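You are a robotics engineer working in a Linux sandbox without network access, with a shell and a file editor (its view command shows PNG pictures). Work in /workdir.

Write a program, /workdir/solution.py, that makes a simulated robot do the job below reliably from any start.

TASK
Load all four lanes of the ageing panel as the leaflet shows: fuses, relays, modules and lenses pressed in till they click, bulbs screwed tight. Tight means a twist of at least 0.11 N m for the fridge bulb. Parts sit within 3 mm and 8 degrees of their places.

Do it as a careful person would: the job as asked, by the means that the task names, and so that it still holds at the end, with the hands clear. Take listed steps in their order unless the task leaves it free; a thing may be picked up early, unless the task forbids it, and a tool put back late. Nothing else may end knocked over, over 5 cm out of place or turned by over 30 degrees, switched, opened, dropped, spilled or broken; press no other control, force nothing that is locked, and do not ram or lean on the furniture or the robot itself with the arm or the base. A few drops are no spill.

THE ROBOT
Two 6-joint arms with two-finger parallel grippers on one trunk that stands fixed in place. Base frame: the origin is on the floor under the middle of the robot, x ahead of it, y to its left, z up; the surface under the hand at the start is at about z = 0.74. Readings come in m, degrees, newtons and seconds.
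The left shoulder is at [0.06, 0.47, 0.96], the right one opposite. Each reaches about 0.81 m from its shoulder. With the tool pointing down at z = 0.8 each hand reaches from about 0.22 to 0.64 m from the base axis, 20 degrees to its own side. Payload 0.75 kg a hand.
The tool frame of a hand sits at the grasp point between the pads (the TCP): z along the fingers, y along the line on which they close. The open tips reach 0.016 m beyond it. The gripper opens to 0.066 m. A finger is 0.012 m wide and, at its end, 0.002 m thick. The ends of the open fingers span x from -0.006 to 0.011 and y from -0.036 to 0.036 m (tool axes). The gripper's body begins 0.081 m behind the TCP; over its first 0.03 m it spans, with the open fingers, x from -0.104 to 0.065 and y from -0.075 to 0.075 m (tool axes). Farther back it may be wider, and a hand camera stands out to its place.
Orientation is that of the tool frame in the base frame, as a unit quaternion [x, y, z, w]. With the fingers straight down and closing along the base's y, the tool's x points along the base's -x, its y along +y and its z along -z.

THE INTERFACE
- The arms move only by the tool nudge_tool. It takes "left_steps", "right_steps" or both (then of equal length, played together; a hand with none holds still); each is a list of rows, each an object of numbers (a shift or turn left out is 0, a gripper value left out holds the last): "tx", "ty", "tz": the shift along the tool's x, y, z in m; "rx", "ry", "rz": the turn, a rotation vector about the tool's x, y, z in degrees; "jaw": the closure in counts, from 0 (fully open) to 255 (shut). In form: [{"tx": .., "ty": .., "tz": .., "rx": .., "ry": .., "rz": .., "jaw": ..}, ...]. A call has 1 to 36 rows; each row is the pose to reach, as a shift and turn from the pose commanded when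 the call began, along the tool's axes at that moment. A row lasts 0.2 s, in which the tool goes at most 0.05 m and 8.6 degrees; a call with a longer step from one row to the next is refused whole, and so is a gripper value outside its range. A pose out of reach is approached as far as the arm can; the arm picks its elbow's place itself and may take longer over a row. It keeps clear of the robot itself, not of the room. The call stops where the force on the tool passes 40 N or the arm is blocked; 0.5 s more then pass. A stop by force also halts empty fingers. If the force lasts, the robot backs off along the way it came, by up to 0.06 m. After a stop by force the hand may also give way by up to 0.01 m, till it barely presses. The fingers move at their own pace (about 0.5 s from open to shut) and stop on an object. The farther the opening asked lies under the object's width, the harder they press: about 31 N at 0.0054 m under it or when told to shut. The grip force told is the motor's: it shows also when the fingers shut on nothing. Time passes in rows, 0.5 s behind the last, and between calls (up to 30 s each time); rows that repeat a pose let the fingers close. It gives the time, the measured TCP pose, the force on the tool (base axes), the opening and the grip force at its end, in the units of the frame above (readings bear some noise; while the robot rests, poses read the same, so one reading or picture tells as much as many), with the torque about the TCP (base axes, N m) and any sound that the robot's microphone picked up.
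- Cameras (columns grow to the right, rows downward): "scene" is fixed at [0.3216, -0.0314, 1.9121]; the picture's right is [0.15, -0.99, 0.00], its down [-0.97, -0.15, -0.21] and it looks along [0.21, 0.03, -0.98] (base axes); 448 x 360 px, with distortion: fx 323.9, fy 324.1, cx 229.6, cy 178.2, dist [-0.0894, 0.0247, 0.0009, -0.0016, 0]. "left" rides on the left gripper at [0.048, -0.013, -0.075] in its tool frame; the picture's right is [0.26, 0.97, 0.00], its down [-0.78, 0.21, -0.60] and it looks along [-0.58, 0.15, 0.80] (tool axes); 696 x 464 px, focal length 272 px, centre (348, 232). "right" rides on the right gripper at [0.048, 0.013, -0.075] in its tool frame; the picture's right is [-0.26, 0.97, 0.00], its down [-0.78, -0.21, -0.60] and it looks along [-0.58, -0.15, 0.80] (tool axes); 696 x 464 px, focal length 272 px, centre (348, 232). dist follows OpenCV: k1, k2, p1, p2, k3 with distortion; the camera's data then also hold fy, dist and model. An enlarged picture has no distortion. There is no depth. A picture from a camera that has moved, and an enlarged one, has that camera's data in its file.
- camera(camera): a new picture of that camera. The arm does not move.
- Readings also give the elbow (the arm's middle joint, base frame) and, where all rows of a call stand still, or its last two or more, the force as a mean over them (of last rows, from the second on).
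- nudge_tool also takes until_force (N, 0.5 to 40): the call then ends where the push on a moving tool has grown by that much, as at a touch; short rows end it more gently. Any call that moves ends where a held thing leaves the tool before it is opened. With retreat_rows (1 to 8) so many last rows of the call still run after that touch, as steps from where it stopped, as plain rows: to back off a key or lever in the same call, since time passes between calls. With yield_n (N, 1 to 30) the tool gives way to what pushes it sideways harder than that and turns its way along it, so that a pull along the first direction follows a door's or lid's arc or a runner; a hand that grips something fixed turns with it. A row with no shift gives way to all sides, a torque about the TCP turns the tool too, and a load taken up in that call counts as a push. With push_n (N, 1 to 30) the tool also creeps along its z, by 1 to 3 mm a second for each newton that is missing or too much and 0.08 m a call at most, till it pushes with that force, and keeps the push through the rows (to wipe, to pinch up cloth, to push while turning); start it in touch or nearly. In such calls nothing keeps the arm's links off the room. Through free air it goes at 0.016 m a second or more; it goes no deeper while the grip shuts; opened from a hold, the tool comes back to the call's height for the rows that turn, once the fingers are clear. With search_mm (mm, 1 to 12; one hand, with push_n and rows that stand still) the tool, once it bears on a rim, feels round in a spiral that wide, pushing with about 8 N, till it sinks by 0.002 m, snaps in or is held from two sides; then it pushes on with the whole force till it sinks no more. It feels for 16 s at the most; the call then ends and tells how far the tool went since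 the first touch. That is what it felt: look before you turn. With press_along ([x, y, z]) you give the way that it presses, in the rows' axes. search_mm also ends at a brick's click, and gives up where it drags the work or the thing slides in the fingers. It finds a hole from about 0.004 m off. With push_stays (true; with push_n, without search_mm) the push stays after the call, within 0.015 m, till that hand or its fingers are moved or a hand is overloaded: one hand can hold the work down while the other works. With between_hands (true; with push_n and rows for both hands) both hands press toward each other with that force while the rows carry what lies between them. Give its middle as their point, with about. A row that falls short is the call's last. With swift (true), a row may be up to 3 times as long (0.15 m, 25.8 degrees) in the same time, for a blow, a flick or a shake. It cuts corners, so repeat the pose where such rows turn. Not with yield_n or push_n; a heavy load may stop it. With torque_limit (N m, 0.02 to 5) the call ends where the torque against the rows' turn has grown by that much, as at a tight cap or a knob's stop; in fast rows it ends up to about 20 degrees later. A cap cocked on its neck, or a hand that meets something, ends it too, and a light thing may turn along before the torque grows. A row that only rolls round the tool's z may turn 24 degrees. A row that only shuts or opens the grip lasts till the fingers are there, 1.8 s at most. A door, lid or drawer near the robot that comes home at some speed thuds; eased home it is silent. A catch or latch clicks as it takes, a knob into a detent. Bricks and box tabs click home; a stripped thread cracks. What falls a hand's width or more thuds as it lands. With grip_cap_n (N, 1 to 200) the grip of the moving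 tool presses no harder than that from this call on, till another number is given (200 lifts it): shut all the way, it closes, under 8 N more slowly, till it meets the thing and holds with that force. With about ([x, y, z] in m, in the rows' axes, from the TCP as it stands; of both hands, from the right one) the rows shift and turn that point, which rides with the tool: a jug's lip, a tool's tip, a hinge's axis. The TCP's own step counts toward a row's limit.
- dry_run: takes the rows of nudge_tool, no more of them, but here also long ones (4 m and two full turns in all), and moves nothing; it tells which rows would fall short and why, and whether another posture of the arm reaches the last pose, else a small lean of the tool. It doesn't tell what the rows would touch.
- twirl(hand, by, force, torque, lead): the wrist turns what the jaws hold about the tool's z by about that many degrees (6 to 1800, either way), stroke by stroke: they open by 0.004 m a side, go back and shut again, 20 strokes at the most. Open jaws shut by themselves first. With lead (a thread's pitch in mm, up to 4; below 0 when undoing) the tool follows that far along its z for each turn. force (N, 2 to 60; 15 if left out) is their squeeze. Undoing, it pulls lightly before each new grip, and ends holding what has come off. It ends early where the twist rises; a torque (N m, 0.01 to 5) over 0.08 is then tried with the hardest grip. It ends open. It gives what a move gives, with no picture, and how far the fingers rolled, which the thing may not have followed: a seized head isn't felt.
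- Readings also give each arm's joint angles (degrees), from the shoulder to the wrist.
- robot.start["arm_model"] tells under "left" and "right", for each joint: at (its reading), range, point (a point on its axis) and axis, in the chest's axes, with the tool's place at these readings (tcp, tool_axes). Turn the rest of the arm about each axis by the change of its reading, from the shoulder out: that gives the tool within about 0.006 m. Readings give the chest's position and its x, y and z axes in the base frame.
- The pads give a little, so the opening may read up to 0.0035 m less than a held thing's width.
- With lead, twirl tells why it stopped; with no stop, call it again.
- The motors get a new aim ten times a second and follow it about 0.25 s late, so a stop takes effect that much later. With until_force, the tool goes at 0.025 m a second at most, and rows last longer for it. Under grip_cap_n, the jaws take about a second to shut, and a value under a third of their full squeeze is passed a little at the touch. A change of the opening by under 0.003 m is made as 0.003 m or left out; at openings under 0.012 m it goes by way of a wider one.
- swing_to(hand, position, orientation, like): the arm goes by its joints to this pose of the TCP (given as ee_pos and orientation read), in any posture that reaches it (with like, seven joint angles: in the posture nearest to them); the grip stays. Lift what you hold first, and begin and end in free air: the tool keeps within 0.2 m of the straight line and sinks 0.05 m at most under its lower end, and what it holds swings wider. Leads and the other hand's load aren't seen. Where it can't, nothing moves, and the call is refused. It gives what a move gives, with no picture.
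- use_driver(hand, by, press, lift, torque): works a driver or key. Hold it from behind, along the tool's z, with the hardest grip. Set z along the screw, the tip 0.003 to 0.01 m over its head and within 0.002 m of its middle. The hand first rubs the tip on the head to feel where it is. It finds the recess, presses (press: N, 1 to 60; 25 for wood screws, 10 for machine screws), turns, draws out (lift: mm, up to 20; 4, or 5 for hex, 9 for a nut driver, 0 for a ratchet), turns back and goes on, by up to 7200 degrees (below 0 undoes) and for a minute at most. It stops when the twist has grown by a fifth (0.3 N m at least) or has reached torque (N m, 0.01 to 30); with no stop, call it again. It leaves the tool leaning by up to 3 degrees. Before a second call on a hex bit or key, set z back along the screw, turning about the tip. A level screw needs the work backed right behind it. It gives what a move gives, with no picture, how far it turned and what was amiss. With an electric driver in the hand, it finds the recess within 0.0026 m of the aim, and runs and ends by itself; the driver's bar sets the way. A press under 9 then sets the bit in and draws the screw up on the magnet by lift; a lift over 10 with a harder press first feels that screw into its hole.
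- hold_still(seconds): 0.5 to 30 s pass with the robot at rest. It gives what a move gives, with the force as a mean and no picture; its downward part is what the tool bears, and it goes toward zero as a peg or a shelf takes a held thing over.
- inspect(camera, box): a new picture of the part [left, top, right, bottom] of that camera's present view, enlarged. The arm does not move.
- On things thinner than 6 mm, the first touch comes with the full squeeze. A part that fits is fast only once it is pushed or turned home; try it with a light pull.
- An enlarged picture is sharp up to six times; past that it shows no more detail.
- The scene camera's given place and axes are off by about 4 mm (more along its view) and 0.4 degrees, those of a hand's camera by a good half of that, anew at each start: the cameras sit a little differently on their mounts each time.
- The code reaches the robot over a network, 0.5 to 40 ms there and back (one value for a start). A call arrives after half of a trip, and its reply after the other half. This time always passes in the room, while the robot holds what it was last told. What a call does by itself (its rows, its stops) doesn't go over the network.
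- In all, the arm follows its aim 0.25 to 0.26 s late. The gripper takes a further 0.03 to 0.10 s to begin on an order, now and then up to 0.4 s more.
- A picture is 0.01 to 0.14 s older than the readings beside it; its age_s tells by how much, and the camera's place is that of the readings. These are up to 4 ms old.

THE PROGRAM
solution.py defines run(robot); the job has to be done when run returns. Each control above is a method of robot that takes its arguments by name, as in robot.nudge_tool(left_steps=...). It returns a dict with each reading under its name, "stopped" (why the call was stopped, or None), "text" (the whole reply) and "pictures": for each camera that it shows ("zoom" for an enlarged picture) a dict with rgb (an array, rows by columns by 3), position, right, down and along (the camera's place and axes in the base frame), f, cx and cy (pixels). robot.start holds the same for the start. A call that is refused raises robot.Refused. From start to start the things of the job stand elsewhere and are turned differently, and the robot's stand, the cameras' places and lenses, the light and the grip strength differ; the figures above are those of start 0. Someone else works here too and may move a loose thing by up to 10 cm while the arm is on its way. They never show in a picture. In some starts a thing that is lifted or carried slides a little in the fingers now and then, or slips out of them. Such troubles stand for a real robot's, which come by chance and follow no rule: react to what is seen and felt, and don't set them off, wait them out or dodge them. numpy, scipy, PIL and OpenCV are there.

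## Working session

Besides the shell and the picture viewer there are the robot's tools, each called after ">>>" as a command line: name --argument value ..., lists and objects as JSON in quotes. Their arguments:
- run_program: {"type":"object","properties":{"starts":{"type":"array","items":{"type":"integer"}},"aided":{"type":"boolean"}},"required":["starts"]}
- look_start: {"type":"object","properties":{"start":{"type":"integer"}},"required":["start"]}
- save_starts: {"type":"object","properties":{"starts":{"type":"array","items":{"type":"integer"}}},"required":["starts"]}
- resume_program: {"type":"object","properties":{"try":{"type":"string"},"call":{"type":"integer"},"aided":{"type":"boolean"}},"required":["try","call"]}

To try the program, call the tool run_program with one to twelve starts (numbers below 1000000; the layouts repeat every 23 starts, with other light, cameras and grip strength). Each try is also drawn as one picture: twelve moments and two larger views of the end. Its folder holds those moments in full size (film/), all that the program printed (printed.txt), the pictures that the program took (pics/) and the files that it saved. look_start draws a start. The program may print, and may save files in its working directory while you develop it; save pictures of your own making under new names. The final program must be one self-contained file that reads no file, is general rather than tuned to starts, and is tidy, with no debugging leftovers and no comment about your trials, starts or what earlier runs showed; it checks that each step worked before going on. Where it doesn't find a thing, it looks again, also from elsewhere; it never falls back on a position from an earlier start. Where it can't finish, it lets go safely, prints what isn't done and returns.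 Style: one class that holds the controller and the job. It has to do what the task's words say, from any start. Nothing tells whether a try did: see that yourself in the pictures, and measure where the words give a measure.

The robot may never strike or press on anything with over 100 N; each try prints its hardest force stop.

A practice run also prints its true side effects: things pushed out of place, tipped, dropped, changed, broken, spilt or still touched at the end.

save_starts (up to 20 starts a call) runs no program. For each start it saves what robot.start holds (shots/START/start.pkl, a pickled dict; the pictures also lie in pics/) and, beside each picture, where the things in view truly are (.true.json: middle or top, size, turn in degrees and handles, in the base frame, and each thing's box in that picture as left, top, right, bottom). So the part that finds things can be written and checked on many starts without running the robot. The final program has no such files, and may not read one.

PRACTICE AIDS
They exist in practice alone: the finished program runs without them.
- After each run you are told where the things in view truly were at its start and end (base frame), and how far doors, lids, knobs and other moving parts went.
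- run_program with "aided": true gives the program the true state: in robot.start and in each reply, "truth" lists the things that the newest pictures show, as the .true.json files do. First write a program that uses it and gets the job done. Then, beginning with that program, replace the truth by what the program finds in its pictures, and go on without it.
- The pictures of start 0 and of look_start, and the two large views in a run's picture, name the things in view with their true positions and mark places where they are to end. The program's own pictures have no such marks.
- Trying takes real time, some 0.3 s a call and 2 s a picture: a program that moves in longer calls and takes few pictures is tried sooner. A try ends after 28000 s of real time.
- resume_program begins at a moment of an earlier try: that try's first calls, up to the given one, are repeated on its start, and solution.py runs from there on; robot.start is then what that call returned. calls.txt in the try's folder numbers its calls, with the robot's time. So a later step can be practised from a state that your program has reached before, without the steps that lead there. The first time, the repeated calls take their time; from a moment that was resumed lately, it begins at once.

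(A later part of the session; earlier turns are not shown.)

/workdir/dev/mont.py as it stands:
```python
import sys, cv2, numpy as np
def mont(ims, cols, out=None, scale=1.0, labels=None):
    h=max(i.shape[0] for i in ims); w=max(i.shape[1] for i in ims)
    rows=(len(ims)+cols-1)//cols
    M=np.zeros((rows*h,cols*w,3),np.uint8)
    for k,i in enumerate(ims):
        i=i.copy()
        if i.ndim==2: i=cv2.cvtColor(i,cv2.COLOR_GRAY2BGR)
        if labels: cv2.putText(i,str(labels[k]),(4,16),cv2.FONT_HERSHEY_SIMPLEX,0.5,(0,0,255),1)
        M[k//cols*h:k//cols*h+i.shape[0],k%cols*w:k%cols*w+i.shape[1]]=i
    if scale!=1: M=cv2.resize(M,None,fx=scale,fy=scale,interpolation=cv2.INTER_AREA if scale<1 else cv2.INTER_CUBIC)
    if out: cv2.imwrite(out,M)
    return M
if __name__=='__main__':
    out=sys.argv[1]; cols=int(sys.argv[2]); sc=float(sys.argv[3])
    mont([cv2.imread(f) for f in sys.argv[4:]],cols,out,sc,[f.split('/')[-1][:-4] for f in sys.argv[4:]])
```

View /workdir/v/a.png

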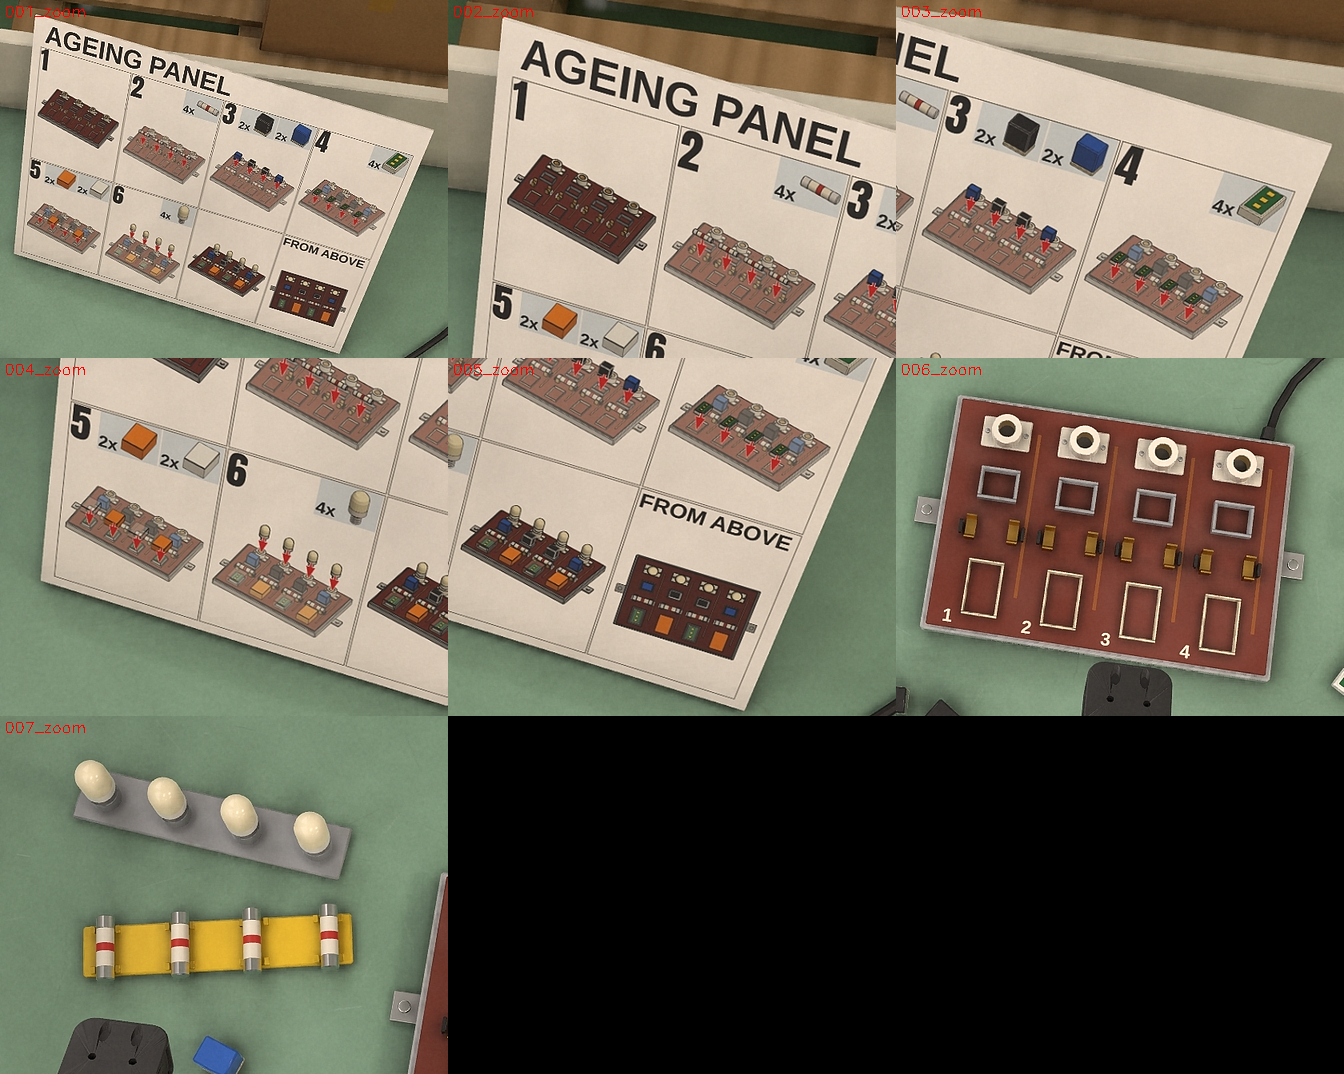

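View /workdir/v/b.png

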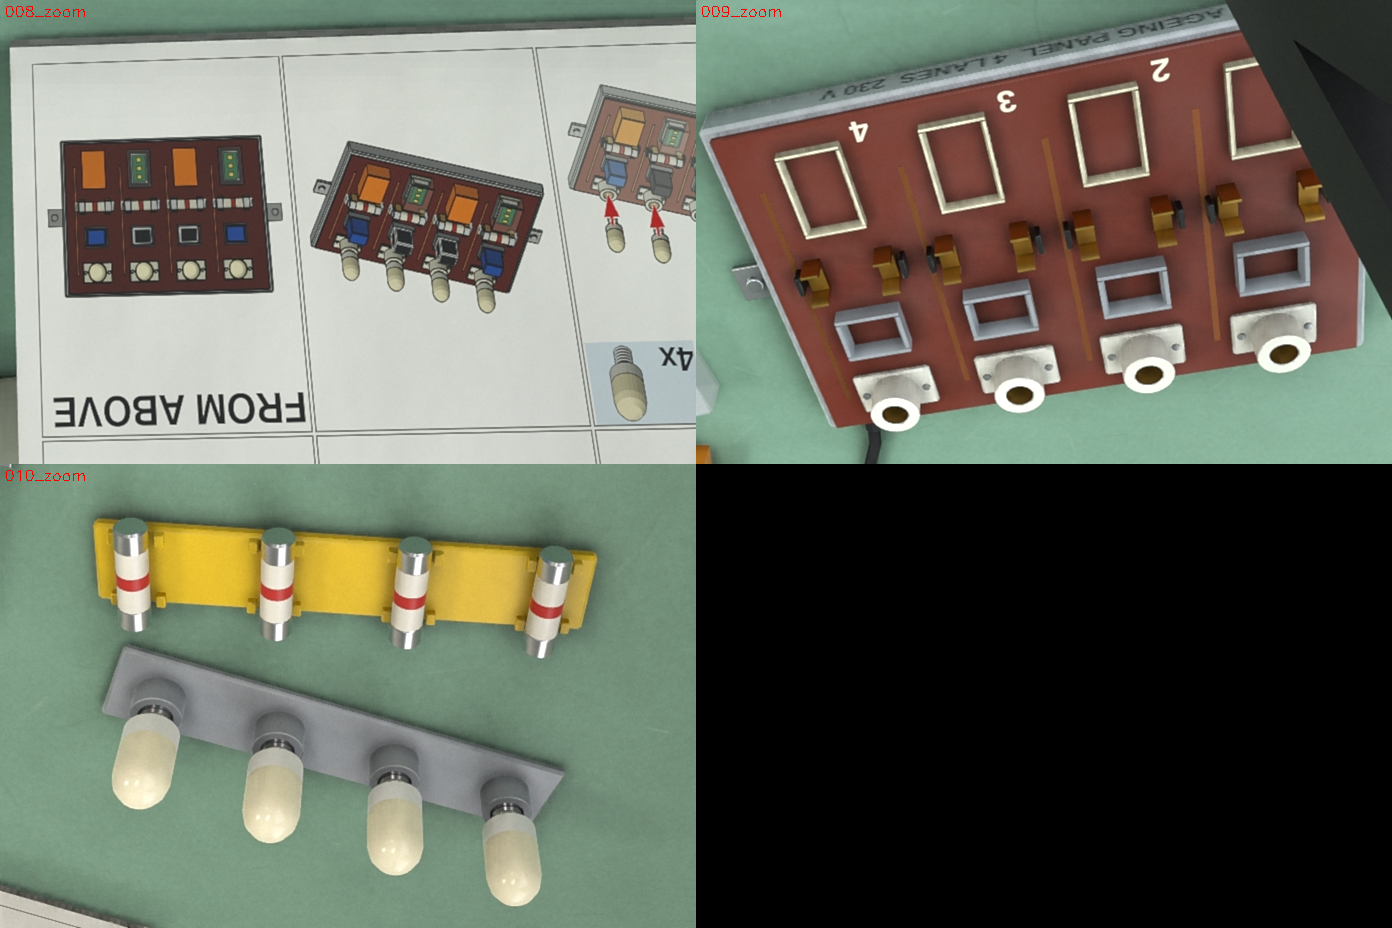

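```bash
cd /workdir; cat > dev/t1.py <<'E'
import pickle, json, numpy as np
np.set_printoptions(precision=3,suppress=True,linewidth=200)
from collections import defaultdict
D=defaultdict(list)
for i in range(40):
    s=pickle.load(open(f'shots/{i}/start.pkl','rb'))
    sc=s['pictures']['scene']
    print(i, s['arm_model']['left']['point'][1], s['arm_model']['right']['point'][1], s['chest position'], sc['position'], sc['f'], s['pictures']['left']['f'], s['pictures']['right']['f'], s['pictures']['left']['rgb'].shape, sc['rgb'].shape)
    t=json.load(open(f'shots/{i}/pics/000_scene.true.json'))
    for o in t['things']:
        D[o['name']].append(o['centre']+[o['yaw'],o['tilt']]+o['size'])
for k,v in D.items():
    v=np.array(v); print(k,len(v)); print(v.min(0)); print(v.max(0))
E
python3 dev/t1.py
```

```text
0 [0.06, 0.47, 0.0] [0.06, -0.47, 0.0] [-0.0, 0.0, 0.9599] [ 0.322 -0.031  1.912] 323.9 272.3 272.3 (464, 696, 3) (360, 448, 3)
1 [0.06, 0.47, 0.0] [0.06, -0.47, 0.0] [0.0001, 0.0, 0.9599] [ 0.223 -0.268  1.84 ] 323.6 272.3 272.3 (464, 696, 3) (360, 448, 3)
2 [0.06, 0.47, 0.0] [0.06, -0.47, 0.0] [-0.0, 0.0001, 0.96] [ 0.224 -0.363  1.823] 328.7 272.3 272.3 (464, 696, 3) (360, 448, 3)
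3 [0.06, 0.47, 0.0] [0.06, -0.47, 0.0] [0.0002, -0.0003, 0.9601] [0.148 0.056 2.177] 443.6 272.3 272.3 (464, 696, 3) (360, 448, 3)
4 [0.06, 0.47, 0.0] [0.06, -0.47, 0.0] [0.0, -0.0, 0.9599] [ 0.27  -0.176  1.905] 367.6 272.3 272.3 (464, 696, 3) (360, 448, 3)
5 [0.06, 0.47, 0.0] [0.06, -0.47, 0.0] [-0.0, 0.0002, 0.96] [ 0.374 -0.408  1.802] 286.8 272.3 272.3 (464, 696, 3) (360, 448, 3)
6 [0.06, 0.47, 0.0] [0.06, -0.47, 0.0] [0.0001, 0.0001, 0.96] [ 0.3   -0.296  1.861] 320.0 272.3 272.3 (464, 696, 3) (360, 448, 3)
7 [0.06, 0.47, 0.0] [0.06, -0.47, 0.0] [0.0001, 0.0, 0.9601] [ 0.339 -0.092  1.864] 299.2 272.3 272.3 (464, 696, 3) (360, 448, 3)
8 [0.06, 0.47, 0.0] [0.06, -0.47, 0.0] [0.0, -0.0, 0.96] [ 0.363 -0.261  1.854] 292.4 272.3 272.3 (464, 696, 3) (360, 448, 3)
9 [0.06, 0.47, 0.0] [0.06, -0.47, 0.0] [-0.0002, 0.0001, 0.9598] [ 0.121 -0.278  2.202] 443.6 272.3 272.3 (464, 696, 3) (360, 448, 3)
10 [0.06, 0.47, 0.0] [0.06, -0.47, 0.0] [0.0, -0.0001, 0.9602] [ 0.204 -0.875  1.416] 335.5 272.3 272.3 (464, 696, 3) (360, 448, 3)
11 [0.06, 0.47, 0.0] [0.06, -0.47, 0.0] [0.0001, -0.0001, 0.9601] [0.278 0.059 1.925] 398.4 272.3 272.3 (464, 696, 3) (360, 448, 3)
12 [0.06, 0.47, 0.0] [0.06, -0.47, 0.0] [-0.0, 0.0001, 0.9602] [ 0.329 -0.126  1.841] 307.8 272.3 272.3 (464, 696, 3) (360, 448, 3)
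13 [0.06, 0.47, 0.0] [0.06, -0.47, 0.0] [-0.0001, 0.0, 0.96] [ 0.184 -0.118  1.866] 364.1 272.3 272.3 (464, 696, 3) (360, 448, 3)
14 [0.06, 0.47, 0.0] [0.06, -0.47, 0.0] [0.0, -0.0001, 0.96] [0.272 0.339 2.142] 427.4 272.3 272.3 (464, 696, 3) (360, 448, 3)
15 [0.06, 0.47, 0.0] [0.06, -0.47, 0.0] [-0.0001, -0.0001, 0.96] [ 0.375 -0.35   1.829] 282.0 272.3 272.3 (464, 696, 3) (360, 448, 3)
16 [0.06, 0.47, 0.0] [0.06, -0.47, 0.0] [-0.0001, 0.0001, 0.9599] [ 0.1   -0.344  2.172] 443.6 272.3 272.3 (464, 696, 3) (360, 448, 3)
17 [0.06, 0.47, 0.0] [0.06, -0.47, 0.0] [-0.0002, 0.0, 0.9599] [ 0.111 -0.443  2.171] 443.6 272.3 272.3 (464, 696, 3) (360, 448, 3)
18 [0.06, 0.47, 0.0] [0.06, -0.47, 0.0] [0.0003, 0.0001, 0.9598] [ 0.27  -0.341  1.862] 282.6 272.3 272.3 (464, 696, 3) (360, 448, 3)
19 [0.06, 0.47, 0.0] [0.06, -0.47, 0.0] [-0.0002, -0.0, 0.96] [ 0.213 -0.232  1.859] 372.9 272.3 272.3 (464, 696, 3) (360, 448, 3)
20 [0.06, 0.47, 0.0] [0.06, -0.47, 0.0] [-0.0001, -0.0001, 0.9601] [ 0.286 -0.478  1.804] 292.8 272.3 272.3 (464, 696, 3) (360, 448, 3)
21 [0.06, 0.47, 0.0] [0.06, -0.47, 0.0] [0.0, 0.0, 0.9599] [ 0.311 -0.264  1.853] 325.3 272.3 272.3 (464, 696, 3) (360, 448, 3)
22 [0.06, 0.47, 0.0] [0.06, -0.47, 0.0] [0.0001, -0.0001, 0.9598] [ 0.276 -0.18   1.857] 330.2 272.3 272.3 (464, 696, 3) (360, 448, 3)
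23 [0.06, 0.47, 0.0] [0.06, -0.47, 0.0] [-0.0, -0.0002, 0.9599] [ 0.104 -0.29   2.213] 441.1 272.3 272.3 (464, 696, 3) (360, 448, 3)
24 [0.06, 0.47, 0.0] [0.06, -0.47, 0.0] [0.0002, -0.0001, 0.9601] [ 0.131 -0.277  1.812] 360.0 272.3 272.3 (464, 696, 3) (360, 448, 3)
25 [0.06, 0.47, 0.0] [0.06, -0.47, 0.0] [-0.0, 0.0001, 0.9599] [ 0.239 -0.125  1.865] 337.2 272.3 272.3 (464, 696, 3) (360, 448, 3)
26 [0.06, 0.47, 0.0] [0.06, -0.47, 0.0] [0.0, 0.0002, 0.9601] [ 0.286 -0.053  1.856] 373.5 272.3 272.3 (464, 696, 3) (360, 448, 3)
27 [0.06, 0.47, 0.0] [0.06, -0.47, 0.0] [-0.0001, 0.0, 0.9601] [ 0.197 -0.15   1.892] 403.7 272.3 272.3 (464, 696, 3) (360, 448, 3)
28 [0.06, 0.47, 0.0] [0.06, -0.47, 0.0] [-0.0, 0.0001, 0.9599] [ 0.332 -0.35   1.813] 292.6 272.3 272.3 (464, 696, 3) (360, 448, 3)
29 [0.06, 0.47, 0.0] [0.06, -0.47, 0.0] [0.0001, -0.0001, 0.9599] [ 0.287 -0.093  1.881] 369.7 272.3 272.3 (464, 696, 3) (360, 448, 3)
30 [0.06, 0.47, 0.0] [0.06, -0.47, 0.0] [-0.0001, 0.0, 0.96] [ 0.359 -0.233  1.859] 302.8 272.3 272.3 (464, 696, 3) (360, 448, 3)
31 [0.06, 0.47, 0.0] [0.06, -0.47, 0.0] [-0.0001, 0.0001, 0.9599] [ 0.375 -0.33   1.844] 278.8 272.3 272.3 (464, 696, 3) (360, 448, 3)
32 [0.06, 0.47, 0.0] [0.06, -0.47, 0.0] [0.0, 0.0002, 0.9598] [ 0.423 -1.073  1.842] 418.6 272.3 272.3 (464, 696, 3) (360, 448, 3)
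33 [0.06, 0.47, 0.0] [0.06, -0.47, 0.0] [-0.0, 0.0001, 0.9598] [ 0.277 -0.378  1.815] 293.8 272.3 272.3 (464, 696, 3) (360, 448, 3)
34 [0.06, 0.47, 0.0] [0.06, -0.47, 0.0] [-0.0001, -0.0, 0.9599] [0.454 0.504 1.769] 348.3 272.3 272.3 (464, 696, 3) (360, 448, 3)
35 [0.06, 0.47, 0.0] [0.06, -0.47, 0.0] [0.0001, -0.0, 0.9598] [ 0.266 -0.31   1.805] 309.3 272.3 272.3 (464, 696, 3) (360, 448, 3)
36 [0.06, 0.47, 0.0] [0.06, -0.47, 0.0] [-0.0, 0.0, 0.9601] [ 0.161 -0.334  1.828] 327.9 272.3 272.3 (464, 696, 3) (360, 448, 3)
37 [0.06, 0.47, 0.0] [0.06, -0.47, 0.0] [-0.0, -0.0, 0.9601] [ 0.057 -0.798  1.459] 375.4 272.3 272.3 (464, 696, 3) (360, 448, 3)
38 [0.06, 0.47, 0.0] [0.06, -0.47, 0.0] [-0.0, -0.0001, 0.96] [ 0.246 -0.545  2.12 ] 401.7 272.3 272.3 (464, 696, 3) (360, 448, 3)
39 [0.06, 0.47, 0.0] [0.06, -0.47, 0.0] [0.0, -0.0001, 0.9602] [0.39  0.22  1.855] 302.4 272.3 272.3 (464, 696, 3) (360, 448, 3)
banded fuse 160
[  0.538   0.118   0.753 -10.      9.      0.051   0.014   0.014]
[ 0.605  0.347  0.753 12.     9.     0.051  0.014  0.014]
blue relay 80
[   0.346    0.155    0.758 -128.       0.       0.028    0.022    0.036]
[  0.599   0.329   0.758 -53.      0.      0.028   0.022   0.036]
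black relay 80
[   0.35     0.02     0.758 -126.       0.       0.028    0.022    0.036]
[  0.617   0.207   0.758 -55.      0.      0.028   0.022   0.036]
chip module 160
[   0.361   -0.565    0.746 -130.       0.       0.026    0.044    0.013]
[  0.528  -0.259   0.746 -51.      0.      0.026   0.044   0.013]
clear lens 80
[   0.515   -0.444    0.751 -121.       0.       0.036    0.054    0.023]
[  0.715  -0.289   0.751 -54.      0.      0.036   0.054   0.023]
orange lens 80
[   0.462   -0.558    0.751 -127.       0.       0.036    0.054    0.023]
[  0.734  -0.355   0.751 -52.      0.      0.036   0.054   0.023]
```

```bash
cd /workdir; cat > solution.py <<'E'
import numpy as np, cv2
def proj(p,P):
    R=np.array([p['right'],p['down'],p['along']]); c=(np.array(P)-p['position'])@R.T
    x,y=c[0]/c[2],c[1]/c[2]
    k1,k2,p1,p2,k3=p['dist']; r=x*x+y*y; s=1+k1*r+k2*r*r
    return p['f']*x*s+p['cx'],p['fy']*y*s+p['cy']
def run(robot):
    p=robot.start['pictures']['scene']
    rows=[dict(ty=0.025*k, tx=0.003*k) for k in range(1,11)]
    rowsr=[dict(ty=-0.025*k, tx=0.0*k) for k in range(1,11)]
    robot.nudge_tool(left_steps=rows,right_steps=rowsr)
    robot.camera(camera='scene')
    for P,h in (([0.86,-0.08,0.85],0.27),([0.54,-0.09,0.76],0.22),([0.6,0.22,0.76],0.2)):
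        u,v=proj(p,P); d=np.linalg.norm(np.array(P)-p['position']); w=h/d*p['f']
        robot.inspect(camera='scene',box=[int(max(0,u-w)),int(max(0,v-w*.8)),int(min(448,u+w)),int(min(360,v+w*.8))])
E
```

```text
(no output)
```

>>> run_program --starts '[1,2,3,4,5,6,7,8,9,10,11,12]'

```text
start 1: the program ran to its end; ended at 3 s after 5 calls; force stops 0; side effects: none; picture: runs/005_start1/film.png
truly, at the start (base frame, m): banded fuse middle [0.542, 0.314, 0.753], turned 12.0 degrees; banded fuse middle [0.554, 0.257, 0.753], turned 12.0 degrees; banded fuse middle [0.565, 0.202, 0.753], turned 12.0 degrees; banded fuse middle [0.578, 0.143, 0.753], turned 12.0 degrees; blue relay middle [0.44, 0.195, 0.758], turned -71.0 degrees; black relay middle [0.379, 0.057, 0.758], turned -88.0 degrees; black relay middle [0.423, 0.144, 0.758], turned -70.0 degrees; blue relay middle [0.384, 0.225, 0.758], turned -90.0 degrees; chip module middle [0.375, -0.322, 0.746], turned -53.0 degrees; chip module middle [0.394, -0.396, 0.746], turned -94.0 degrees; chip module middle [0.511, -0.327, 0.746], turned -92.0 degrees; chip module middle [0.407, -0.548, 0.746], turned -56.0 degrees; clear lens middle [0.594, -0.306, 0.751], turned -98.0 degrees; orange lens middle [0.716, -0.414, 0.751], turned -96.0 degrees; clear lens middle [0.594, -0.392, 0.751], turned -121.0 degrees; orange lens middle [0.629, -0.469, 0.751], turned -70.0 degrees
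truly, at the end (base frame, m): banded fuse middle [0.542, 0.314, 0.753], turned 12.0 degrees; banded fuse middle [0.554, 0.257, 0.753], turned 12.0 degrees; banded fuse middle [0.565, 0.202, 0.753], turned 12.0 degrees; banded fuse middle [0.578, 0.143, 0.753], turned 12.0 degrees; blue relay middle [0.44, 0.195, 0.758], turned -71.0 degrees; black relay middle [0.379, 0.057, 0.758], turned -88.0 degrees; black relay middle [0.423, 0.144, 0.758], turned -70.0 degrees; blue relay middle [0.384, 0.225, 0.758], turned -90.0 degrees; chip module middle [0.375, -0.322, 0.746], turned -53.0 degrees; chip module middle [0.394, -0.396, 0.746], turned -94.0 degrees; chip module middle [0.511, -0.327, 0.746], turned -92.0 degrees; chip module middle [0.407, -0.548, 0.746], turned -56.0 degrees; clear lens middle [0.594, -0.306, 0.751], turned -98.0 degrees; orange lens middle [0.716, -0.414, 0.751], turned -96.0 degrees; clear lens middle [0.594, -0.392, 0.751], turned -121.0 degrees; orange lens middle [0.629, -0.469, 0.751], turned -70.0 degrees

start 2: the program ran to its end; ended at 3 s after 5 calls; force stops 0; side effects: none; picture: runs/005_start2/film.png
truly, at the start (base frame, m): banded fuse middle [0.538, 0.327, 0.753], turned 3.0 degrees; banded fuse middle [0.542, 0.269, 0.753], turned 3.0 degrees; banded fuse middle [0.545, 0.213, 0.753], turned 3.0 degrees; banded fuse middle [0.549, 0.153, 0.753], turned 3.0 degrees; blue relay middle [0.393, 0.329, 0.758], turned -84.0 degrees; black relay middle [0.402, 0.157, 0.758], turned -88.0 degrees; black relay middle [0.447, 0.096, 0.758], turned -69.0 degrees; blue relay middle [0.473, 0.194, 0.758], turned -103.0 degrees; chip module middle [0.504, -0.331, 0.746], turned -111.0 degrees; chip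 module middle [0.435, -0.288, 0.746], turned -109.0 degrees; chip module middle [0.457, -0.389, 0.746], turned -103.0 degrees; chip module middle [0.499, -0.514, 0.746], turned -124.0 degrees; clear lens middle [0.631, -0.289, 0.751], turned -73.0 degrees; orange lens middle [0.703, -0.359, 0.751], turned -107.0 degrees; clear lens middle [0.572, -0.413, 0.751], turned -68.0 degrees; orange lens middle [0.723, -0.481, 0.751], turned -101.0 degrees
truly, at the end (base frame, m): banded fuse middle [0.538, 0.327, 0.753], turned 3.0 degrees; banded fuse middle [0.542, 0.269, 0.753], turned 3.0 degrees; banded fuse middle [0.545, 0.213, 0.753], turned 3.0 degrees; banded fuse middle [0.549, 0.153, 0.753], turned 3.0 degrees; blue relay middle [0.393, 0.329, 0.758], turned -84.0 degrees; black relay middle [0.402, 0.157, 0.758], turned -88.0 degrees; black relay middle [0.447, 0.096, 0.758], turned -69.0 degrees; blue relay middle [0.473, 0.194, 0.758], turned -103.0 degrees; chip module middle [0.504, -0.331, 0.746], turned -111.0 degrees; chip module middle [0.435, -0.288, 0.746], turned -109.0 degrees; chip module middle [0.457, -0.389, 0.746], turned -103.0 degrees; chip module middle [0.499, -0.514, 0.746], turned -124.0 degrees; clear lens middle [0.631, -0.289, 0.751], turned -73.0 degrees; orange lens middle [0.703, -0.359, 0.751], turned -107.0 degrees; clear lens middle [0.572, -0.413, 0.751], turned -68.0 degrees; orange lens middle [0.723, -0.481, 0.751], turned -101.0 degrees

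start 3: the program ran to its end; ended at 3 s after 5 calls; force stops 0; side effects: none; picture: runs/005_start3/film.png
truly, at the start (base frame, m): banded fuse middle [0.543, 0.304, 0.753], turned 7.0 degrees; banded fuse middle [0.55, 0.247, 0.753], turned 7.0 degrees; banded fuse middle [0.557, 0.191, 0.753], turned 7.0 degrees; banded fuse middle [0.564, 0.131, 0.753], turned 7.0 degrees; blue relay middle [0.398, 0.282, 0.758], turned -78.0 degrees; black relay middle [0.372, 0.081, 0.758], turned -88.0 degrees; black relay middle [0.468, 0.095, 0.758], turned -92.0 degrees; blue relay middle [0.486, 0.158, 0.758], turned -60.0 degrees; chip module middle [0.506, -0.333, 0.746], turned -73.0 degrees; chip module middle [0.435, -0.415, 0.746], turned -92.0 degrees; chip module middle [0.512, -0.42, 0.746], turned -66.0 degrees; chip module middle [0.391, -0.471, 0.746], turned -60.0 degrees; clear lens middle [0.596, -0.341, 0.751], turned -86.0 degrees; orange lens middle [0.683, -0.355, 0.751], turned -71.0 degrees; clear lens middle [0.657, -0.43, 0.751], turned -79.0 degrees; orange lens middle [0.576, -0.488, 0.751], turned -61.0 degrees
truly, at the end (base frame, m): banded fuse middle [0.543, 0.304, 0.753], turned 7.0 degrees; banded fuse middle [0.55, 0.247, 0.753], turned 7.0 degrees; banded fuse middle [0.557, 0.191, 0.753], turned 7.0 degrees; banded fuse middle [0.564, 0.131, 0.753], turned 7.0 degrees; blue relay middle [0.398, 0.282, 0.758], turned -78.0 degrees; black relay middle [0.372, 0.081, 0.758], turned -88.0 degrees; black relay middle [0.468, 0.095, 0.758], turned -92.0 degrees; blue relay middle [0.486, 0.158, 0.758], turned -60.0 degrees; chip module middle [0.506, -0.333, 0.746], turned -73.0 degrees; chip module middle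 [0.435, -0.415, 0.746], turned -92.0 degrees; chip module middle [0.512, -0.42, 0.746], turned -66.0 degrees; chip module middle [0.391, -0.471, 0.746], turned -60.0 degrees; clear lens middle [0.596, -0.341, 0.751], turned -86.0 degrees; orange lens middle [0.683, -0.355, 0.751], turned -71.0 degrees; clear lens middle [0.657, -0.43, 0.751], turned -79.0 degrees; orange lens middle [0.576, -0.488, 0.751], turned -61.0 degrees

start 4: the program ran to its end; ended at 3 s after 5 calls; force stops 0; side effects: none; picture: runs/005_start4/film.png
truly, at the start (base frame, m): banded fuse middle [0.567, 0.3, 0.753], turned -10.0 degrees; banded fuse middle [0.557, 0.243, 0.753], turned -10.0 degrees; banded fuse middle [0.548, 0.188, 0.753], turned -10.0 degrees; banded fuse middle [0.538, 0.129, 0.753], turned -10.0 degrees; blue relay middle [0.35, 0.166, 0.758], turned -101.0 degrees; black relay middle [0.416, 0.111, 0.758], turned -119.0 degrees; black relay middle [0.47, 0.097, 0.758], turned -75.0 degrees; blue relay middle [0.428, 0.226, 0.758], turned -121.0 degrees; chip module middle [0.442, -0.306, 0.746], turned -62.0 degrees; chip module middle [0.41, -0.417, 0.746], turned -59.0 degrees; chip module middle [0.521, -0.37, 0.746], turned -77.0 degrees; chip module middle [0.473, -0.553, 0.746], turned -119.0 degrees; clear lens middle [0.603, -0.3, 0.751], turned -74.0 degrees; orange lens middle [0.672, -0.466, 0.751], turned -104.0 degrees; clear lens middle [0.59, -0.382, 0.751], turned -89.0 degrees; orange lens middle [0.462, -0.484, 0.751], turned -79.0 degrees
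truly, at the end (base frame, m): banded fuse middle [0.567, 0.3, 0.753], turned -10.0 degrees; banded fuse middle [0.557, 0.243, 0.753], turned -10.0 degrees; banded fuse middle [0.548, 0.188, 0.753], turned -10.0 degrees; banded fuse middle [0.538, 0.129, 0.753], turned -10.0 degrees; blue relay middle [0.35, 0.166, 0.758], turned -101.0 degrees; black relay middle [0.416, 0.111, 0.758], turned -119.0 degrees; black relay middle [0.47, 0.097, 0.758], turned -75.0 degrees; blue relay middle [0.428, 0.226, 0.758], turned -121.0 degrees; chip module middle [0.442, -0.306, 0.746], turned -62.0 degrees; chip module middle [0.41, -0.417, 0.746], turned -59.0 degrees; chip module middle [0.521, -0.37, 0.746], turned -77.0 degrees; chip module middle [0.473, -0.553, 0.746], turned -119.0 degrees; clear lens middle [0.603, -0.3, 0.751], turned -74.0 degrees; orange lens middle [0.672, -0.466, 0.751], turned -104.0 degrees; clear lens middle [0.59, -0.382, 0.751], turned -89.0 degrees; orange lens middle [0.462, -0.484, 0.751], turned -79.0 degrees

start 5: the program ran to its end; ended at 3 s after 5 calls; force stops 0; side effects: none; picture: runs/005_start5/film.png
truly, at the start (base frame, m): banded fuse middle [0.571, 0.308, 0.753], turned -3.0 degrees; banded fuse middle [0.568, 0.25, 0.753], turned -3.0 degrees; banded fuse middle [0.565, 0.195, 0.753], turned -3.0 degrees; banded fuse middle [0.562, 0.135, 0.753], turned -3.0 degrees; blue relay middle [0.447, 0.3, 0.758], turned -97.0 degrees; black relay middle [0.396, 0.142, 0.758], turned -109.0 degrees; black relay middle [0.441, 0.099, 0.758], turned -98.0 degrees; blue relay middle [0.369, 0.202, 0.758], turned -95.0 degrees; chip module middle [0.429, -0.309, 0.746], turned -55.0 degrees; chip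 module middle [0.375, -0.391, 0.746], turned -115.0 degrees; chip module middle [0.475, -0.455, 0.746], turned -54.0 degrees; chip module middle [0.47, -0.389, 0.746], turned -55.0 degrees; clear lens middle [0.658, -0.335, 0.751], turned -76.0 degrees; orange lens middle [0.692, -0.431, 0.751], turned -113.0 degrees; clear lens middle [0.557, -0.381, 0.751], turned -92.0 degrees; orange lens middle [0.527, -0.521, 0.751], turned -107.0 degrees
truly, at the end (base frame, m): banded fuse middle [0.571, 0.308, 0.753], turned -3.0 degrees; banded fuse middle [0.568, 0.25, 0.753], turned -3.0 degrees; banded fuse middle [0.565, 0.195, 0.753], turned -3.0 degrees; banded fuse middle [0.562, 0.135, 0.753], turned -3.0 degrees; blue relay middle [0.447, 0.3, 0.758], turned -97.0 degrees; black relay middle [0.396, 0.142, 0.758], turned -109.0 degrees; black relay middle [0.441, 0.099, 0.758], turned -98.0 degrees; blue relay middle [0.369, 0.202, 0.758], turned -95.0 degrees; chip module middle [0.429, -0.309, 0.746], turned -55.0 degrees; chip module middle [0.375, -0.391, 0.746], turned -115.0 degrees; chip module middle [0.475, -0.455, 0.746], turned -54.0 degrees; chip module middle [0.47, -0.389, 0.746], turned -55.0 degrees; clear lens middle [0.658, -0.335, 0.751], turned -76.0 degrees; orange lens middle [0.692, -0.431, 0.751], turned -113.0 degrees; clear lens middle [0.557, -0.381, 0.751], turned -92.0 degrees; orange lens middle [0.527, -0.521, 0.751], turned -107.0 degrees

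start 6: the program ran to its end; ended at 3 s after 5 calls; force stops 0; side effects: none; picture: runs/005_start6/film.png
truly, at the start (base frame, m): banded fuse middle [0.547, 0.312, 0.753], turned 11.0 degrees; banded fuse middle [0.558, 0.255, 0.753], turned 11.0 degrees; banded fuse middle [0.569, 0.201, 0.753], turned 11.0 degrees; banded fuse middle [0.581, 0.142, 0.753], turned 11.0 degrees; blue relay middle [0.364, 0.18, 0.758], turned -94.0 degrees; black relay middle [0.386, 0.073, 0.758], turned -98.0 degrees; black relay middle [0.446, 0.171, 0.758], turned -60.0 degrees; blue relay middle [0.441, 0.233, 0.758], turned -121.0 degrees; chip module middle [0.508, -0.328, 0.746], turned -91.0 degrees; chip module middle [0.489, -0.395, 0.746], turned -110.0 degrees; chip module middle [0.377, -0.34, 0.746], turned -93.0 degrees; chip module middle [0.485, -0.501, 0.746], turned -56.0 degrees; clear lens middle [0.643, -0.296, 0.751], turned -94.0 degrees; orange lens middle [0.72, -0.394, 0.751], turned -82.0 degrees; clear lens middle [0.608, -0.39, 0.751], turned -97.0 degrees; orange lens middle [0.635, -0.488, 0.751], turned -116.0 degrees
truly, at the end (base frame, m): banded fuse middle [0.547, 0.312, 0.753], turned 11.0 degrees; banded fuse middle [0.558, 0.255, 0.753], turned 11.0 degrees; banded fuse middle [0.569, 0.201, 0.753], turned 11.0 degrees; banded fuse middle [0.581, 0.142, 0.753], turned 11.0 degrees; blue relay middle [0.364, 0.18, 0.758], turned -94.0 degrees; black relay middle [0.386, 0.073, 0.758], turned -98.0 degrees; black relay middle [0.446, 0.171, 0.758], turned -60.0 degrees; blue relay middle [0.441, 0.233, 0.758], turned -121.0 degrees; chip module middle [0.508, -0.328, 0.746], turned -91.0 degrees; chip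 module middle [0.489, -0.395, 0.746], turned -110.0 degrees; chip module middle [0.377, -0.34, 0.746], turned -93.0 degrees; chip module middle [0.485, -0.501, 0.746], turned -56.0 degrees; clear lens middle [0.643, -0.296, 0.751], turned -94.0 degrees; orange lens middle [0.72, -0.394, 0.751], turned -82.0 degrees; clear lens middle [0.608, -0.39, 0.751], turned -97.0 degrees; orange lens middle [0.635, -0.488, 0.751], turned -116.0 degrees

start 7: the program ran to its end; ended at 3 s after 5 calls; force stops 0; side effects: none; picture: runs/005_start7/film.png
truly, at the start (base frame, m): banded fuse middle [0.546, 0.323, 0.753], turned 8.0 degrees; banded fuse middle [0.554, 0.266, 0.753], turned 8.0 degrees; banded fuse middle [0.562, 0.21, 0.753], turned 8.0 degrees; banded fuse middle [0.571, 0.151, 0.753], turned 8.0 degrees; blue relay middle [0.369, 0.214, 0.758], turned -121.0 degrees; black relay middle [0.438, 0.122, 0.758], turned -108.0 degrees; black relay middle [0.489, 0.147, 0.758], turned -68.0 degrees; blue relay middle [0.431, 0.214, 0.758], turned -117.0 degrees; chip module middle [0.375, -0.268, 0.746], turned -77.0 degrees; chip module middle [0.511, -0.381, 0.746], turned -53.0 degrees; chip module middle [0.413, -0.451, 0.746], turned -91.0 degrees; chip module middle [0.45, -0.501, 0.746], turned -79.0 degrees; clear lens middle [0.685, -0.328, 0.751], turned -89.0 degrees; orange lens middle [0.713, -0.418, 0.751], turned -110.0 degrees; clear lens middle [0.563, -0.31, 0.751], turned -79.0 degrees; orange lens middle [0.626, -0.538, 0.751], turned -89.0 degrees
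truly, at the end (base frame, m): banded fuse middle [0.546, 0.323, 0.753], turned 8.0 degrees; banded fuse middle [0.554, 0.266, 0.753], turned 8.0 degrees; banded fuse middle [0.562, 0.21, 0.753], turned 8.0 degrees; banded fuse middle [0.571, 0.151, 0.753], turned 8.0 degrees; blue relay middle [0.369, 0.214, 0.758], turned -121.0 degrees; black relay middle [0.438, 0.122, 0.758], turned -108.0 degrees; black relay middle [0.489, 0.147, 0.758], turned -68.0 degrees; blue relay middle [0.431, 0.214, 0.758], turned -117.0 degrees; chip module middle [0.375, -0.268, 0.746], turned -77.0 degrees; chip module middle [0.511, -0.381, 0.746], turned -53.0 degrees; chip module middle [0.413, -0.451, 0.746], turned -91.0 degrees; chip module middle [0.45, -0.501, 0.746], turned -79.0 degrees; clear lens middle [0.685, -0.328, 0.751], turned -89.0 degrees; orange lens middle [0.713, -0.418, 0.751], turned -110.0 degrees; clear lens middle [0.563, -0.31, 0.751], turned -79.0 degrees; orange lens middle [0.626, -0.538, 0.751], turned -89.0 degrees

start 8: the program ran to its end; ended at 3 s after 5 calls; force stops 0; side effects: none; picture: runs/005_start8/film.png
truly, at the start (base frame, m): banded fuse middle [0.578, 0.293, 0.753], turned -2.0 degrees; banded fuse middle [0.576, 0.235, 0.753], turned -2.0 degrees; banded fuse middle [0.574, 0.179, 0.753], turned -2.0 degrees; banded fuse middle [0.573, 0.119, 0.753], turned -2.0 degrees; blue relay middle [0.441, 0.292, 0.758], turned -115.0 degrees; black relay middle [0.366, 0.162, 0.758], turned -95.0 degrees; black relay middle [0.434, 0.168, 0.758], turned -72.0 degrees; blue relay middle [0.505, 0.232, 0.758], turned -104.0 degrees; chip module middle [0.52, -0.341, 0.746], turned -82.0 degrees; chip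 module middle [0.417, -0.359, 0.746], turned -116.0 degrees; chip module middle [0.511, -0.459, 0.746], turned -67.0 degrees; chip module middle [0.427, -0.51, 0.746], turned -92.0 degrees; clear lens middle [0.677, -0.319, 0.751], turned -120.0 degrees; orange lens middle [0.687, -0.435, 0.751], turned -125.0 degrees; clear lens middle [0.596, -0.407, 0.751], turned -113.0 degrees; orange lens middle [0.568, -0.555, 0.751], turned -52.0 degrees
truly, at the end (base frame, m): banded fuse middle [0.578, 0.293, 0.753], turned -2.0 degrees; banded fuse middle [0.576, 0.235, 0.753], turned -2.0 degrees; banded fuse middle [0.574, 0.179, 0.753], turned -2.0 degrees; banded fuse middle [0.573, 0.119, 0.753], turned -2.0 degrees; blue relay middle [0.441, 0.292, 0.758], turned -115.0 degrees; black relay middle [0.366, 0.162, 0.758], turned -95.0 degrees; black relay middle [0.434, 0.168, 0.758], turned -72.0 degrees; blue relay middle [0.505, 0.232, 0.758], turned -104.0 degrees; chip module middle [0.52, -0.341, 0.746], turned -82.0 degrees; chip module middle [0.417, -0.359, 0.746], turned -116.0 degrees; chip module middle [0.511, -0.459, 0.746], turned -67.0 degrees; chip module middle [0.427, -0.51, 0.746], turned -92.0 degrees; clear lens middle [0.677, -0.319, 0.751], turned -120.0 degrees; orange lens middle [0.687, -0.435, 0.751], turned -125.0 degrees; clear lens middle [0.596, -0.407, 0.751], turned -113.0 degrees; orange lens middle [0.568, -0.555, 0.751], turned -52.0 degrees

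start 9: the program ran to its end; ended at 3 s after 5 calls; force stops 0; side effects: none; picture: runs/005_start9/film.png
truly, at the start (base frame, m): banded fuse middle [0.565, 0.336, 0.753], turned 1.0 degrees; banded fuse middle [0.566, 0.278, 0.753], turned 1.0 degrees; banded fuse middle [0.566, 0.222, 0.753], turned 1.0 degrees; banded fuse middle [0.567, 0.162, 0.753], turned 1.0 degrees; blue relay middle [0.381, 0.303, 0.758], turned -58.0 degrees; black relay middle [0.434, 0.15, 0.758], turned -97.0 degrees; black relay middle [0.536, 0.111, 0.758], turned -85.0 degrees; blue relay middle [0.49, 0.159, 0.758], turned -53.0 degrees; chip module middle [0.455, -0.312, 0.746], turned -90.0 degrees; chip module middle [0.384, -0.304, 0.746], turned -63.0 degrees; chip module middle [0.483, -0.406, 0.746], turned -95.0 degrees; chip module middle [0.433, -0.515, 0.746], turned -130.0 degrees; clear lens middle [0.548, -0.328, 0.751], turned -85.0 degrees; orange lens middle [0.552, -0.465, 0.751], turned -83.0 degrees; clear lens middle [0.689, -0.393, 0.751], turned -67.0 degrees; orange lens middle [0.705, -0.548, 0.751], turned -94.0 degrees
truly, at the end (base frame, m): banded fuse middle [0.565, 0.336, 0.753], turned 1.0 degrees; banded fuse middle [0.566, 0.278, 0.753], turned 1.0 degrees; banded fuse middle [0.566, 0.222, 0.753], turned 1.0 degrees; banded fuse middle [0.567, 0.162, 0.753], turned 1.0 degrees; blue relay middle [0.381, 0.303, 0.758], turned -58.0 degrees; black relay middle [0.434, 0.15, 0.758], turned -97.0 degrees; black relay middle [0.536, 0.111, 0.758], turned -85.0 degrees; blue relay middle [0.49, 0.159, 0.758], turned -53.0 degrees; chip module middle [0.455, -0.312, 0.746], turned -90.0 degrees; chip module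 middle [0.384, -0.304, 0.746], turned -63.0 degrees; chip module middle [0.483, -0.406, 0.746], turned -95.0 degrees; chip module middle [0.433, -0.515, 0.746], turned -130.0 degrees; clear lens middle [0.548, -0.328, 0.751], turned -85.0 degrees; orange lens middle [0.552, -0.465, 0.751], turned -83.0 degrees; clear lens middle [0.689, -0.393, 0.751], turned -67.0 degrees; orange lens middle [0.705, -0.548, 0.751], turned -94.0 degrees

start 10: the program ran to its end; ended at 3 s after 5 calls; force stops 0; side effects: none; picture: runs/005_start10/film.png
truly, at the start (base frame, m): banded fuse middle [0.545, 0.341, 0.753], turned 1.0 degrees; banded fuse middle [0.546, 0.283, 0.753], turned 1.0 degrees; banded fuse middle [0.548, 0.227, 0.753], turned 1.0 degrees; banded fuse middle [0.549, 0.167, 0.753], turned 1.0 degrees; blue relay middle [0.403, 0.244, 0.758], turned -71.0 degrees; black relay middle [0.371, 0.06, 0.758], turned -77.0 degrees; black relay middle [0.36, 0.111, 0.758], turned -65.0 degrees; blue relay middle [0.464, 0.273, 0.758], turned -88.0 degrees; chip module middle [0.437, -0.319, 0.746], turned -106.0 degrees; chip module middle [0.528, -0.318, 0.746], turned -79.0 degrees; chip module middle [0.438, -0.404, 0.746], turned -86.0 degrees; chip module middle [0.518, -0.42, 0.746], turned -90.0 degrees; clear lens middle [0.671, -0.343, 0.751], turned -66.0 degrees; orange lens middle [0.647, -0.454, 0.751], turned -83.0 degrees; clear lens middle [0.589, -0.381, 0.751], turned -90.0 degrees; orange lens middle [0.5, -0.544, 0.751], turned -106.0 degrees
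truly, at the end (base frame, m): banded fuse middle [0.545, 0.341, 0.753], turned 1.0 degrees; banded fuse middle [0.546, 0.283, 0.753], turned 1.0 degrees; banded fuse middle [0.548, 0.227, 0.753], turned 1.0 degrees; banded fuse middle [0.549, 0.167, 0.753], turned 1.0 degrees; blue relay middle [0.403, 0.244, 0.758], turned -71.0 degrees; black relay middle [0.371, 0.06, 0.758], turned -77.0 degrees; black relay middle [0.36, 0.111, 0.758], turned -65.0 degrees; blue relay middle [0.464, 0.273, 0.758], turned -88.0 degrees; chip module middle [0.437, -0.319, 0.746], turned -106.0 degrees; chip module middle [0.528, -0.318, 0.746], turned -79.0 degrees; chip module middle [0.438, -0.404, 0.746], turned -86.0 degrees; chip module middle [0.518, -0.42, 0.746], turned -90.0 degrees; clear lens middle [0.671, -0.343, 0.751], turned -66.0 degrees; orange lens middle [0.647, -0.454, 0.751], turned -83.0 degrees; clear lens middle [0.589, -0.381, 0.751], turned -90.0 degrees; orange lens middle [0.5, -0.544, 0.751], turned -106.0 degrees

start 11: the program ran to its end; ended at 3 s after 5 calls; force stops 0; side effects: none; picture: runs/005_start11/film.png
truly, at the start (base frame, m): banded fuse middle [0.554, 0.309, 0.753], turned -4.0 degrees; banded fuse middle [0.55, 0.251, 0.753], turned -4.0 degrees; banded fuse middle [0.546, 0.196, 0.753], turned -4.0 degrees; banded fuse middle [0.542, 0.136, 0.753], turned -4.0 degrees; blue relay middle [0.405, 0.307, 0.758], turned -60.0 degrees; black relay middle [0.396, 0.107, 0.758], turned -120.0 degrees; black relay middle [0.466, 0.102, 0.758], turned -69.0 degrees; blue relay middle [0.383, 0.229, 0.758], turned -94.0 degrees; chip module middle [0.519, -0.334, 0.746], turned -125.0 degrees; chip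 module middle [0.422, -0.335, 0.746], turned -51.0 degrees; chip module middle [0.448, -0.434, 0.746], turned -56.0 degrees; chip module middle [0.491, -0.531, 0.746], turned -60.0 degrees; clear lens middle [0.657, -0.321, 0.751], turned -110.0 degrees; orange lens middle [0.671, -0.479, 0.751], turned -124.0 degrees; clear lens middle [0.662, -0.395, 0.751], turned -109.0 degrees; orange lens middle [0.584, -0.549, 0.751], turned -80.0 degrees
truly, at the end (base frame, m): banded fuse middle [0.554, 0.309, 0.753], turned -4.0 degrees; banded fuse middle [0.55, 0.251, 0.753], turned -4.0 degrees; banded fuse middle [0.546, 0.196, 0.753], turned -4.0 degrees; banded fuse middle [0.542, 0.136, 0.753], turned -4.0 degrees; blue relay middle [0.405, 0.307, 0.758], turned -60.0 degrees; black relay middle [0.396, 0.107, 0.758], turned -120.0 degrees; black relay middle [0.466, 0.102, 0.758], turned -69.0 degrees; blue relay middle [0.383, 0.229, 0.758], turned -94.0 degrees; chip module middle [0.519, -0.334, 0.746], turned -125.0 degrees; chip module middle [0.422, -0.335, 0.746], turned -51.0 degrees; chip module middle [0.448, -0.434, 0.746], turned -56.0 degrees; chip module middle [0.491, -0.531, 0.746], turned -60.0 degrees; clear lens middle [0.657, -0.321, 0.751], turned -110.0 degrees; orange lens middle [0.671, -0.479, 0.751], turned -124.0 degrees; clear lens middle [0.662, -0.395, 0.751], turned -109.0 degrees; orange lens middle [0.584, -0.549, 0.751], turned -80.0 degrees

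start 12: the program ran to its end; ended at 3 s after 5 calls; force stops 0; side effects: none; picture: runs/005_start12/film.png
truly, at the start (base frame, m): banded fuse middle [0.557, 0.295, 0.753], turned 2.0 degrees; banded fuse middle [0.558, 0.237, 0.753], turned 2.0 degrees; banded fuse middle [0.56, 0.181, 0.753], turned 2.0 degrees; banded fuse middle [0.562, 0.121, 0.753], turned 2.0 degrees; blue relay middle [0.415, 0.172, 0.758], turned -110.0 degrees; black relay middle [0.364, 0.137, 0.758], turned -121.0 degrees; black relay middle [0.493, 0.171, 0.758], turned -95.0 degrees; blue relay middle [0.428, 0.235, 0.758], turned -105.0 degrees; chip module middle [0.444, -0.331, 0.746], turned -56.0 degrees; chip module middle [0.51, -0.392, 0.746], turned -96.0 degrees; chip module middle [0.418, -0.482, 0.746], turned -71.0 degrees; chip module middle [0.395, -0.404, 0.746], turned -80.0 degrees; clear lens middle [0.658, -0.318, 0.751], turned -67.0 degrees; orange lens middle [0.673, -0.494, 0.751], turned -96.0 degrees; clear lens middle [0.572, -0.337, 0.751], turned -81.0 degrees; orange lens middle [0.588, -0.463, 0.751], turned -95.0 degrees
truly, at the end (base frame, m): banded fuse middle [0.557, 0.295, 0.753], turned 2.0 degrees; banded fuse middle [0.558, 0.237, 0.753], turned 2.0 degrees; banded fuse middle [0.56, 0.181, 0.753], turned 2.0 degrees; banded fuse middle [0.562, 0.121, 0.753], turned 2.0 degrees; blue relay middle [0.415, 0.172, 0.758], turned -110.0 degrees; black relay middle [0.364, 0.137, 0.758], turned -121.0 degrees; black relay middle [0.493, 0.171, 0.758], turned -95.0 degrees; blue relay middle [0.428, 0.235, 0.758], turned -105.0 degrees; chip module middle [0.444, -0.331, 0.746], turned -56.0 degrees; chip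 module middle [0.51, -0.392, 0.746], turned -96.0 degrees; chip module middle [0.418, -0.482, 0.746], turned -71.0 degrees; chip module middle [0.395, -0.404, 0.746], turned -80.0 degrees; clear lens middle [0.658, -0.318, 0.751], turned -67.0 degrees; orange lens middle [0.673, -0.494, 0.751], turned -96.0 degrees; clear lens middle [0.572, -0.337, 0.751], turned -81.0 degrees; orange lens middle [0.588, -0.463, 0.751], turned -95.0 degrees
```

```bash
cd /workdir; ls runs/005_start1/pics; cat > dev/t2.py <<'E'
import sys; sys.path.insert(0,'dev')
from mont import *
import json,glob
def ortho(f,x0,x1,y0,y1,z,res):
    p=json.load(open(f[:-4]+'.json')); im=cv2.imread(f)
    xs=np.arange(x1,x0,-res); ys=np.arange(y1,y0,-res)
    X,Y=np.meshgrid(xs,ys,indexing='ij'); P=np.stack([X,Y,np.full_like(X,z)],-1)
    R=np.array([p['right'],p['down'],p['along']]); c=(P-p['position'])@R.T
    x,y=c[...,0]/c[...,2],c[...,1]/c[...,2]
    if 'dist' in p:
        k1,k2,p1,p2,k3=p['dist']; r=x*x+y*y; s=1+k1*r+k2*r*r
        x,y=x*s+2*p1*x*y+p2*(r+2*x*x),y*s+p1*(r+2*y*y)+2*p2*x*y
    return cv2.remap(im,(p['f']*x+p['cx']).astype(np.float32),(p.get('fy',p['f'])*y+p['cy']).astype(np.float32),cv2.INTER_CUBIC)
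if __name__=='__main__':
    ims=[];L=[]
    for i in range(1,13):
        fs=sorted(glob.glob(f'runs/005_start{i}/pics/*zoom.png'))
        L.append(cv2.imread(fs[0]))
        o=ortho(fs[1],0.38,0.72,-0.32,0.12,0.758,0.001)
        for x in (0.4,0.5,0.6,0.7): cv2.line(o,(0,int((0.72-x)*1000)),(440,int((0.72-x)*1000)),(255,255,0),1)
        for y in (0.1,0,-0.1,-0.2,-0.3): cv2.line(o,(int((0.12-y)*1000),0),(int((0.12-y)*1000),340),(255,255,0),1)
        for r in (600,700): 
            cv2.circle(o,(590,660),r,(0,255,255),1); cv2.circle(o,(-350,660),r,(255,0,255),1)
        ims.append(o)
    mont(ims,4,'v/a.png',1,range(1,13)); mont(L,4,'v/b.png',1,range(1,13))
E
python3 dev/t2.py
```

```text
000_left.json
000_left.png
000_right.json
000_right.png
000_scene.json
000_scene.png
002_scene.json
002_scene.png
003_zoom.json
003_zoom.png
004_zoom.json
004_zoom.png
005_zoom.json
005_zoom.png
```

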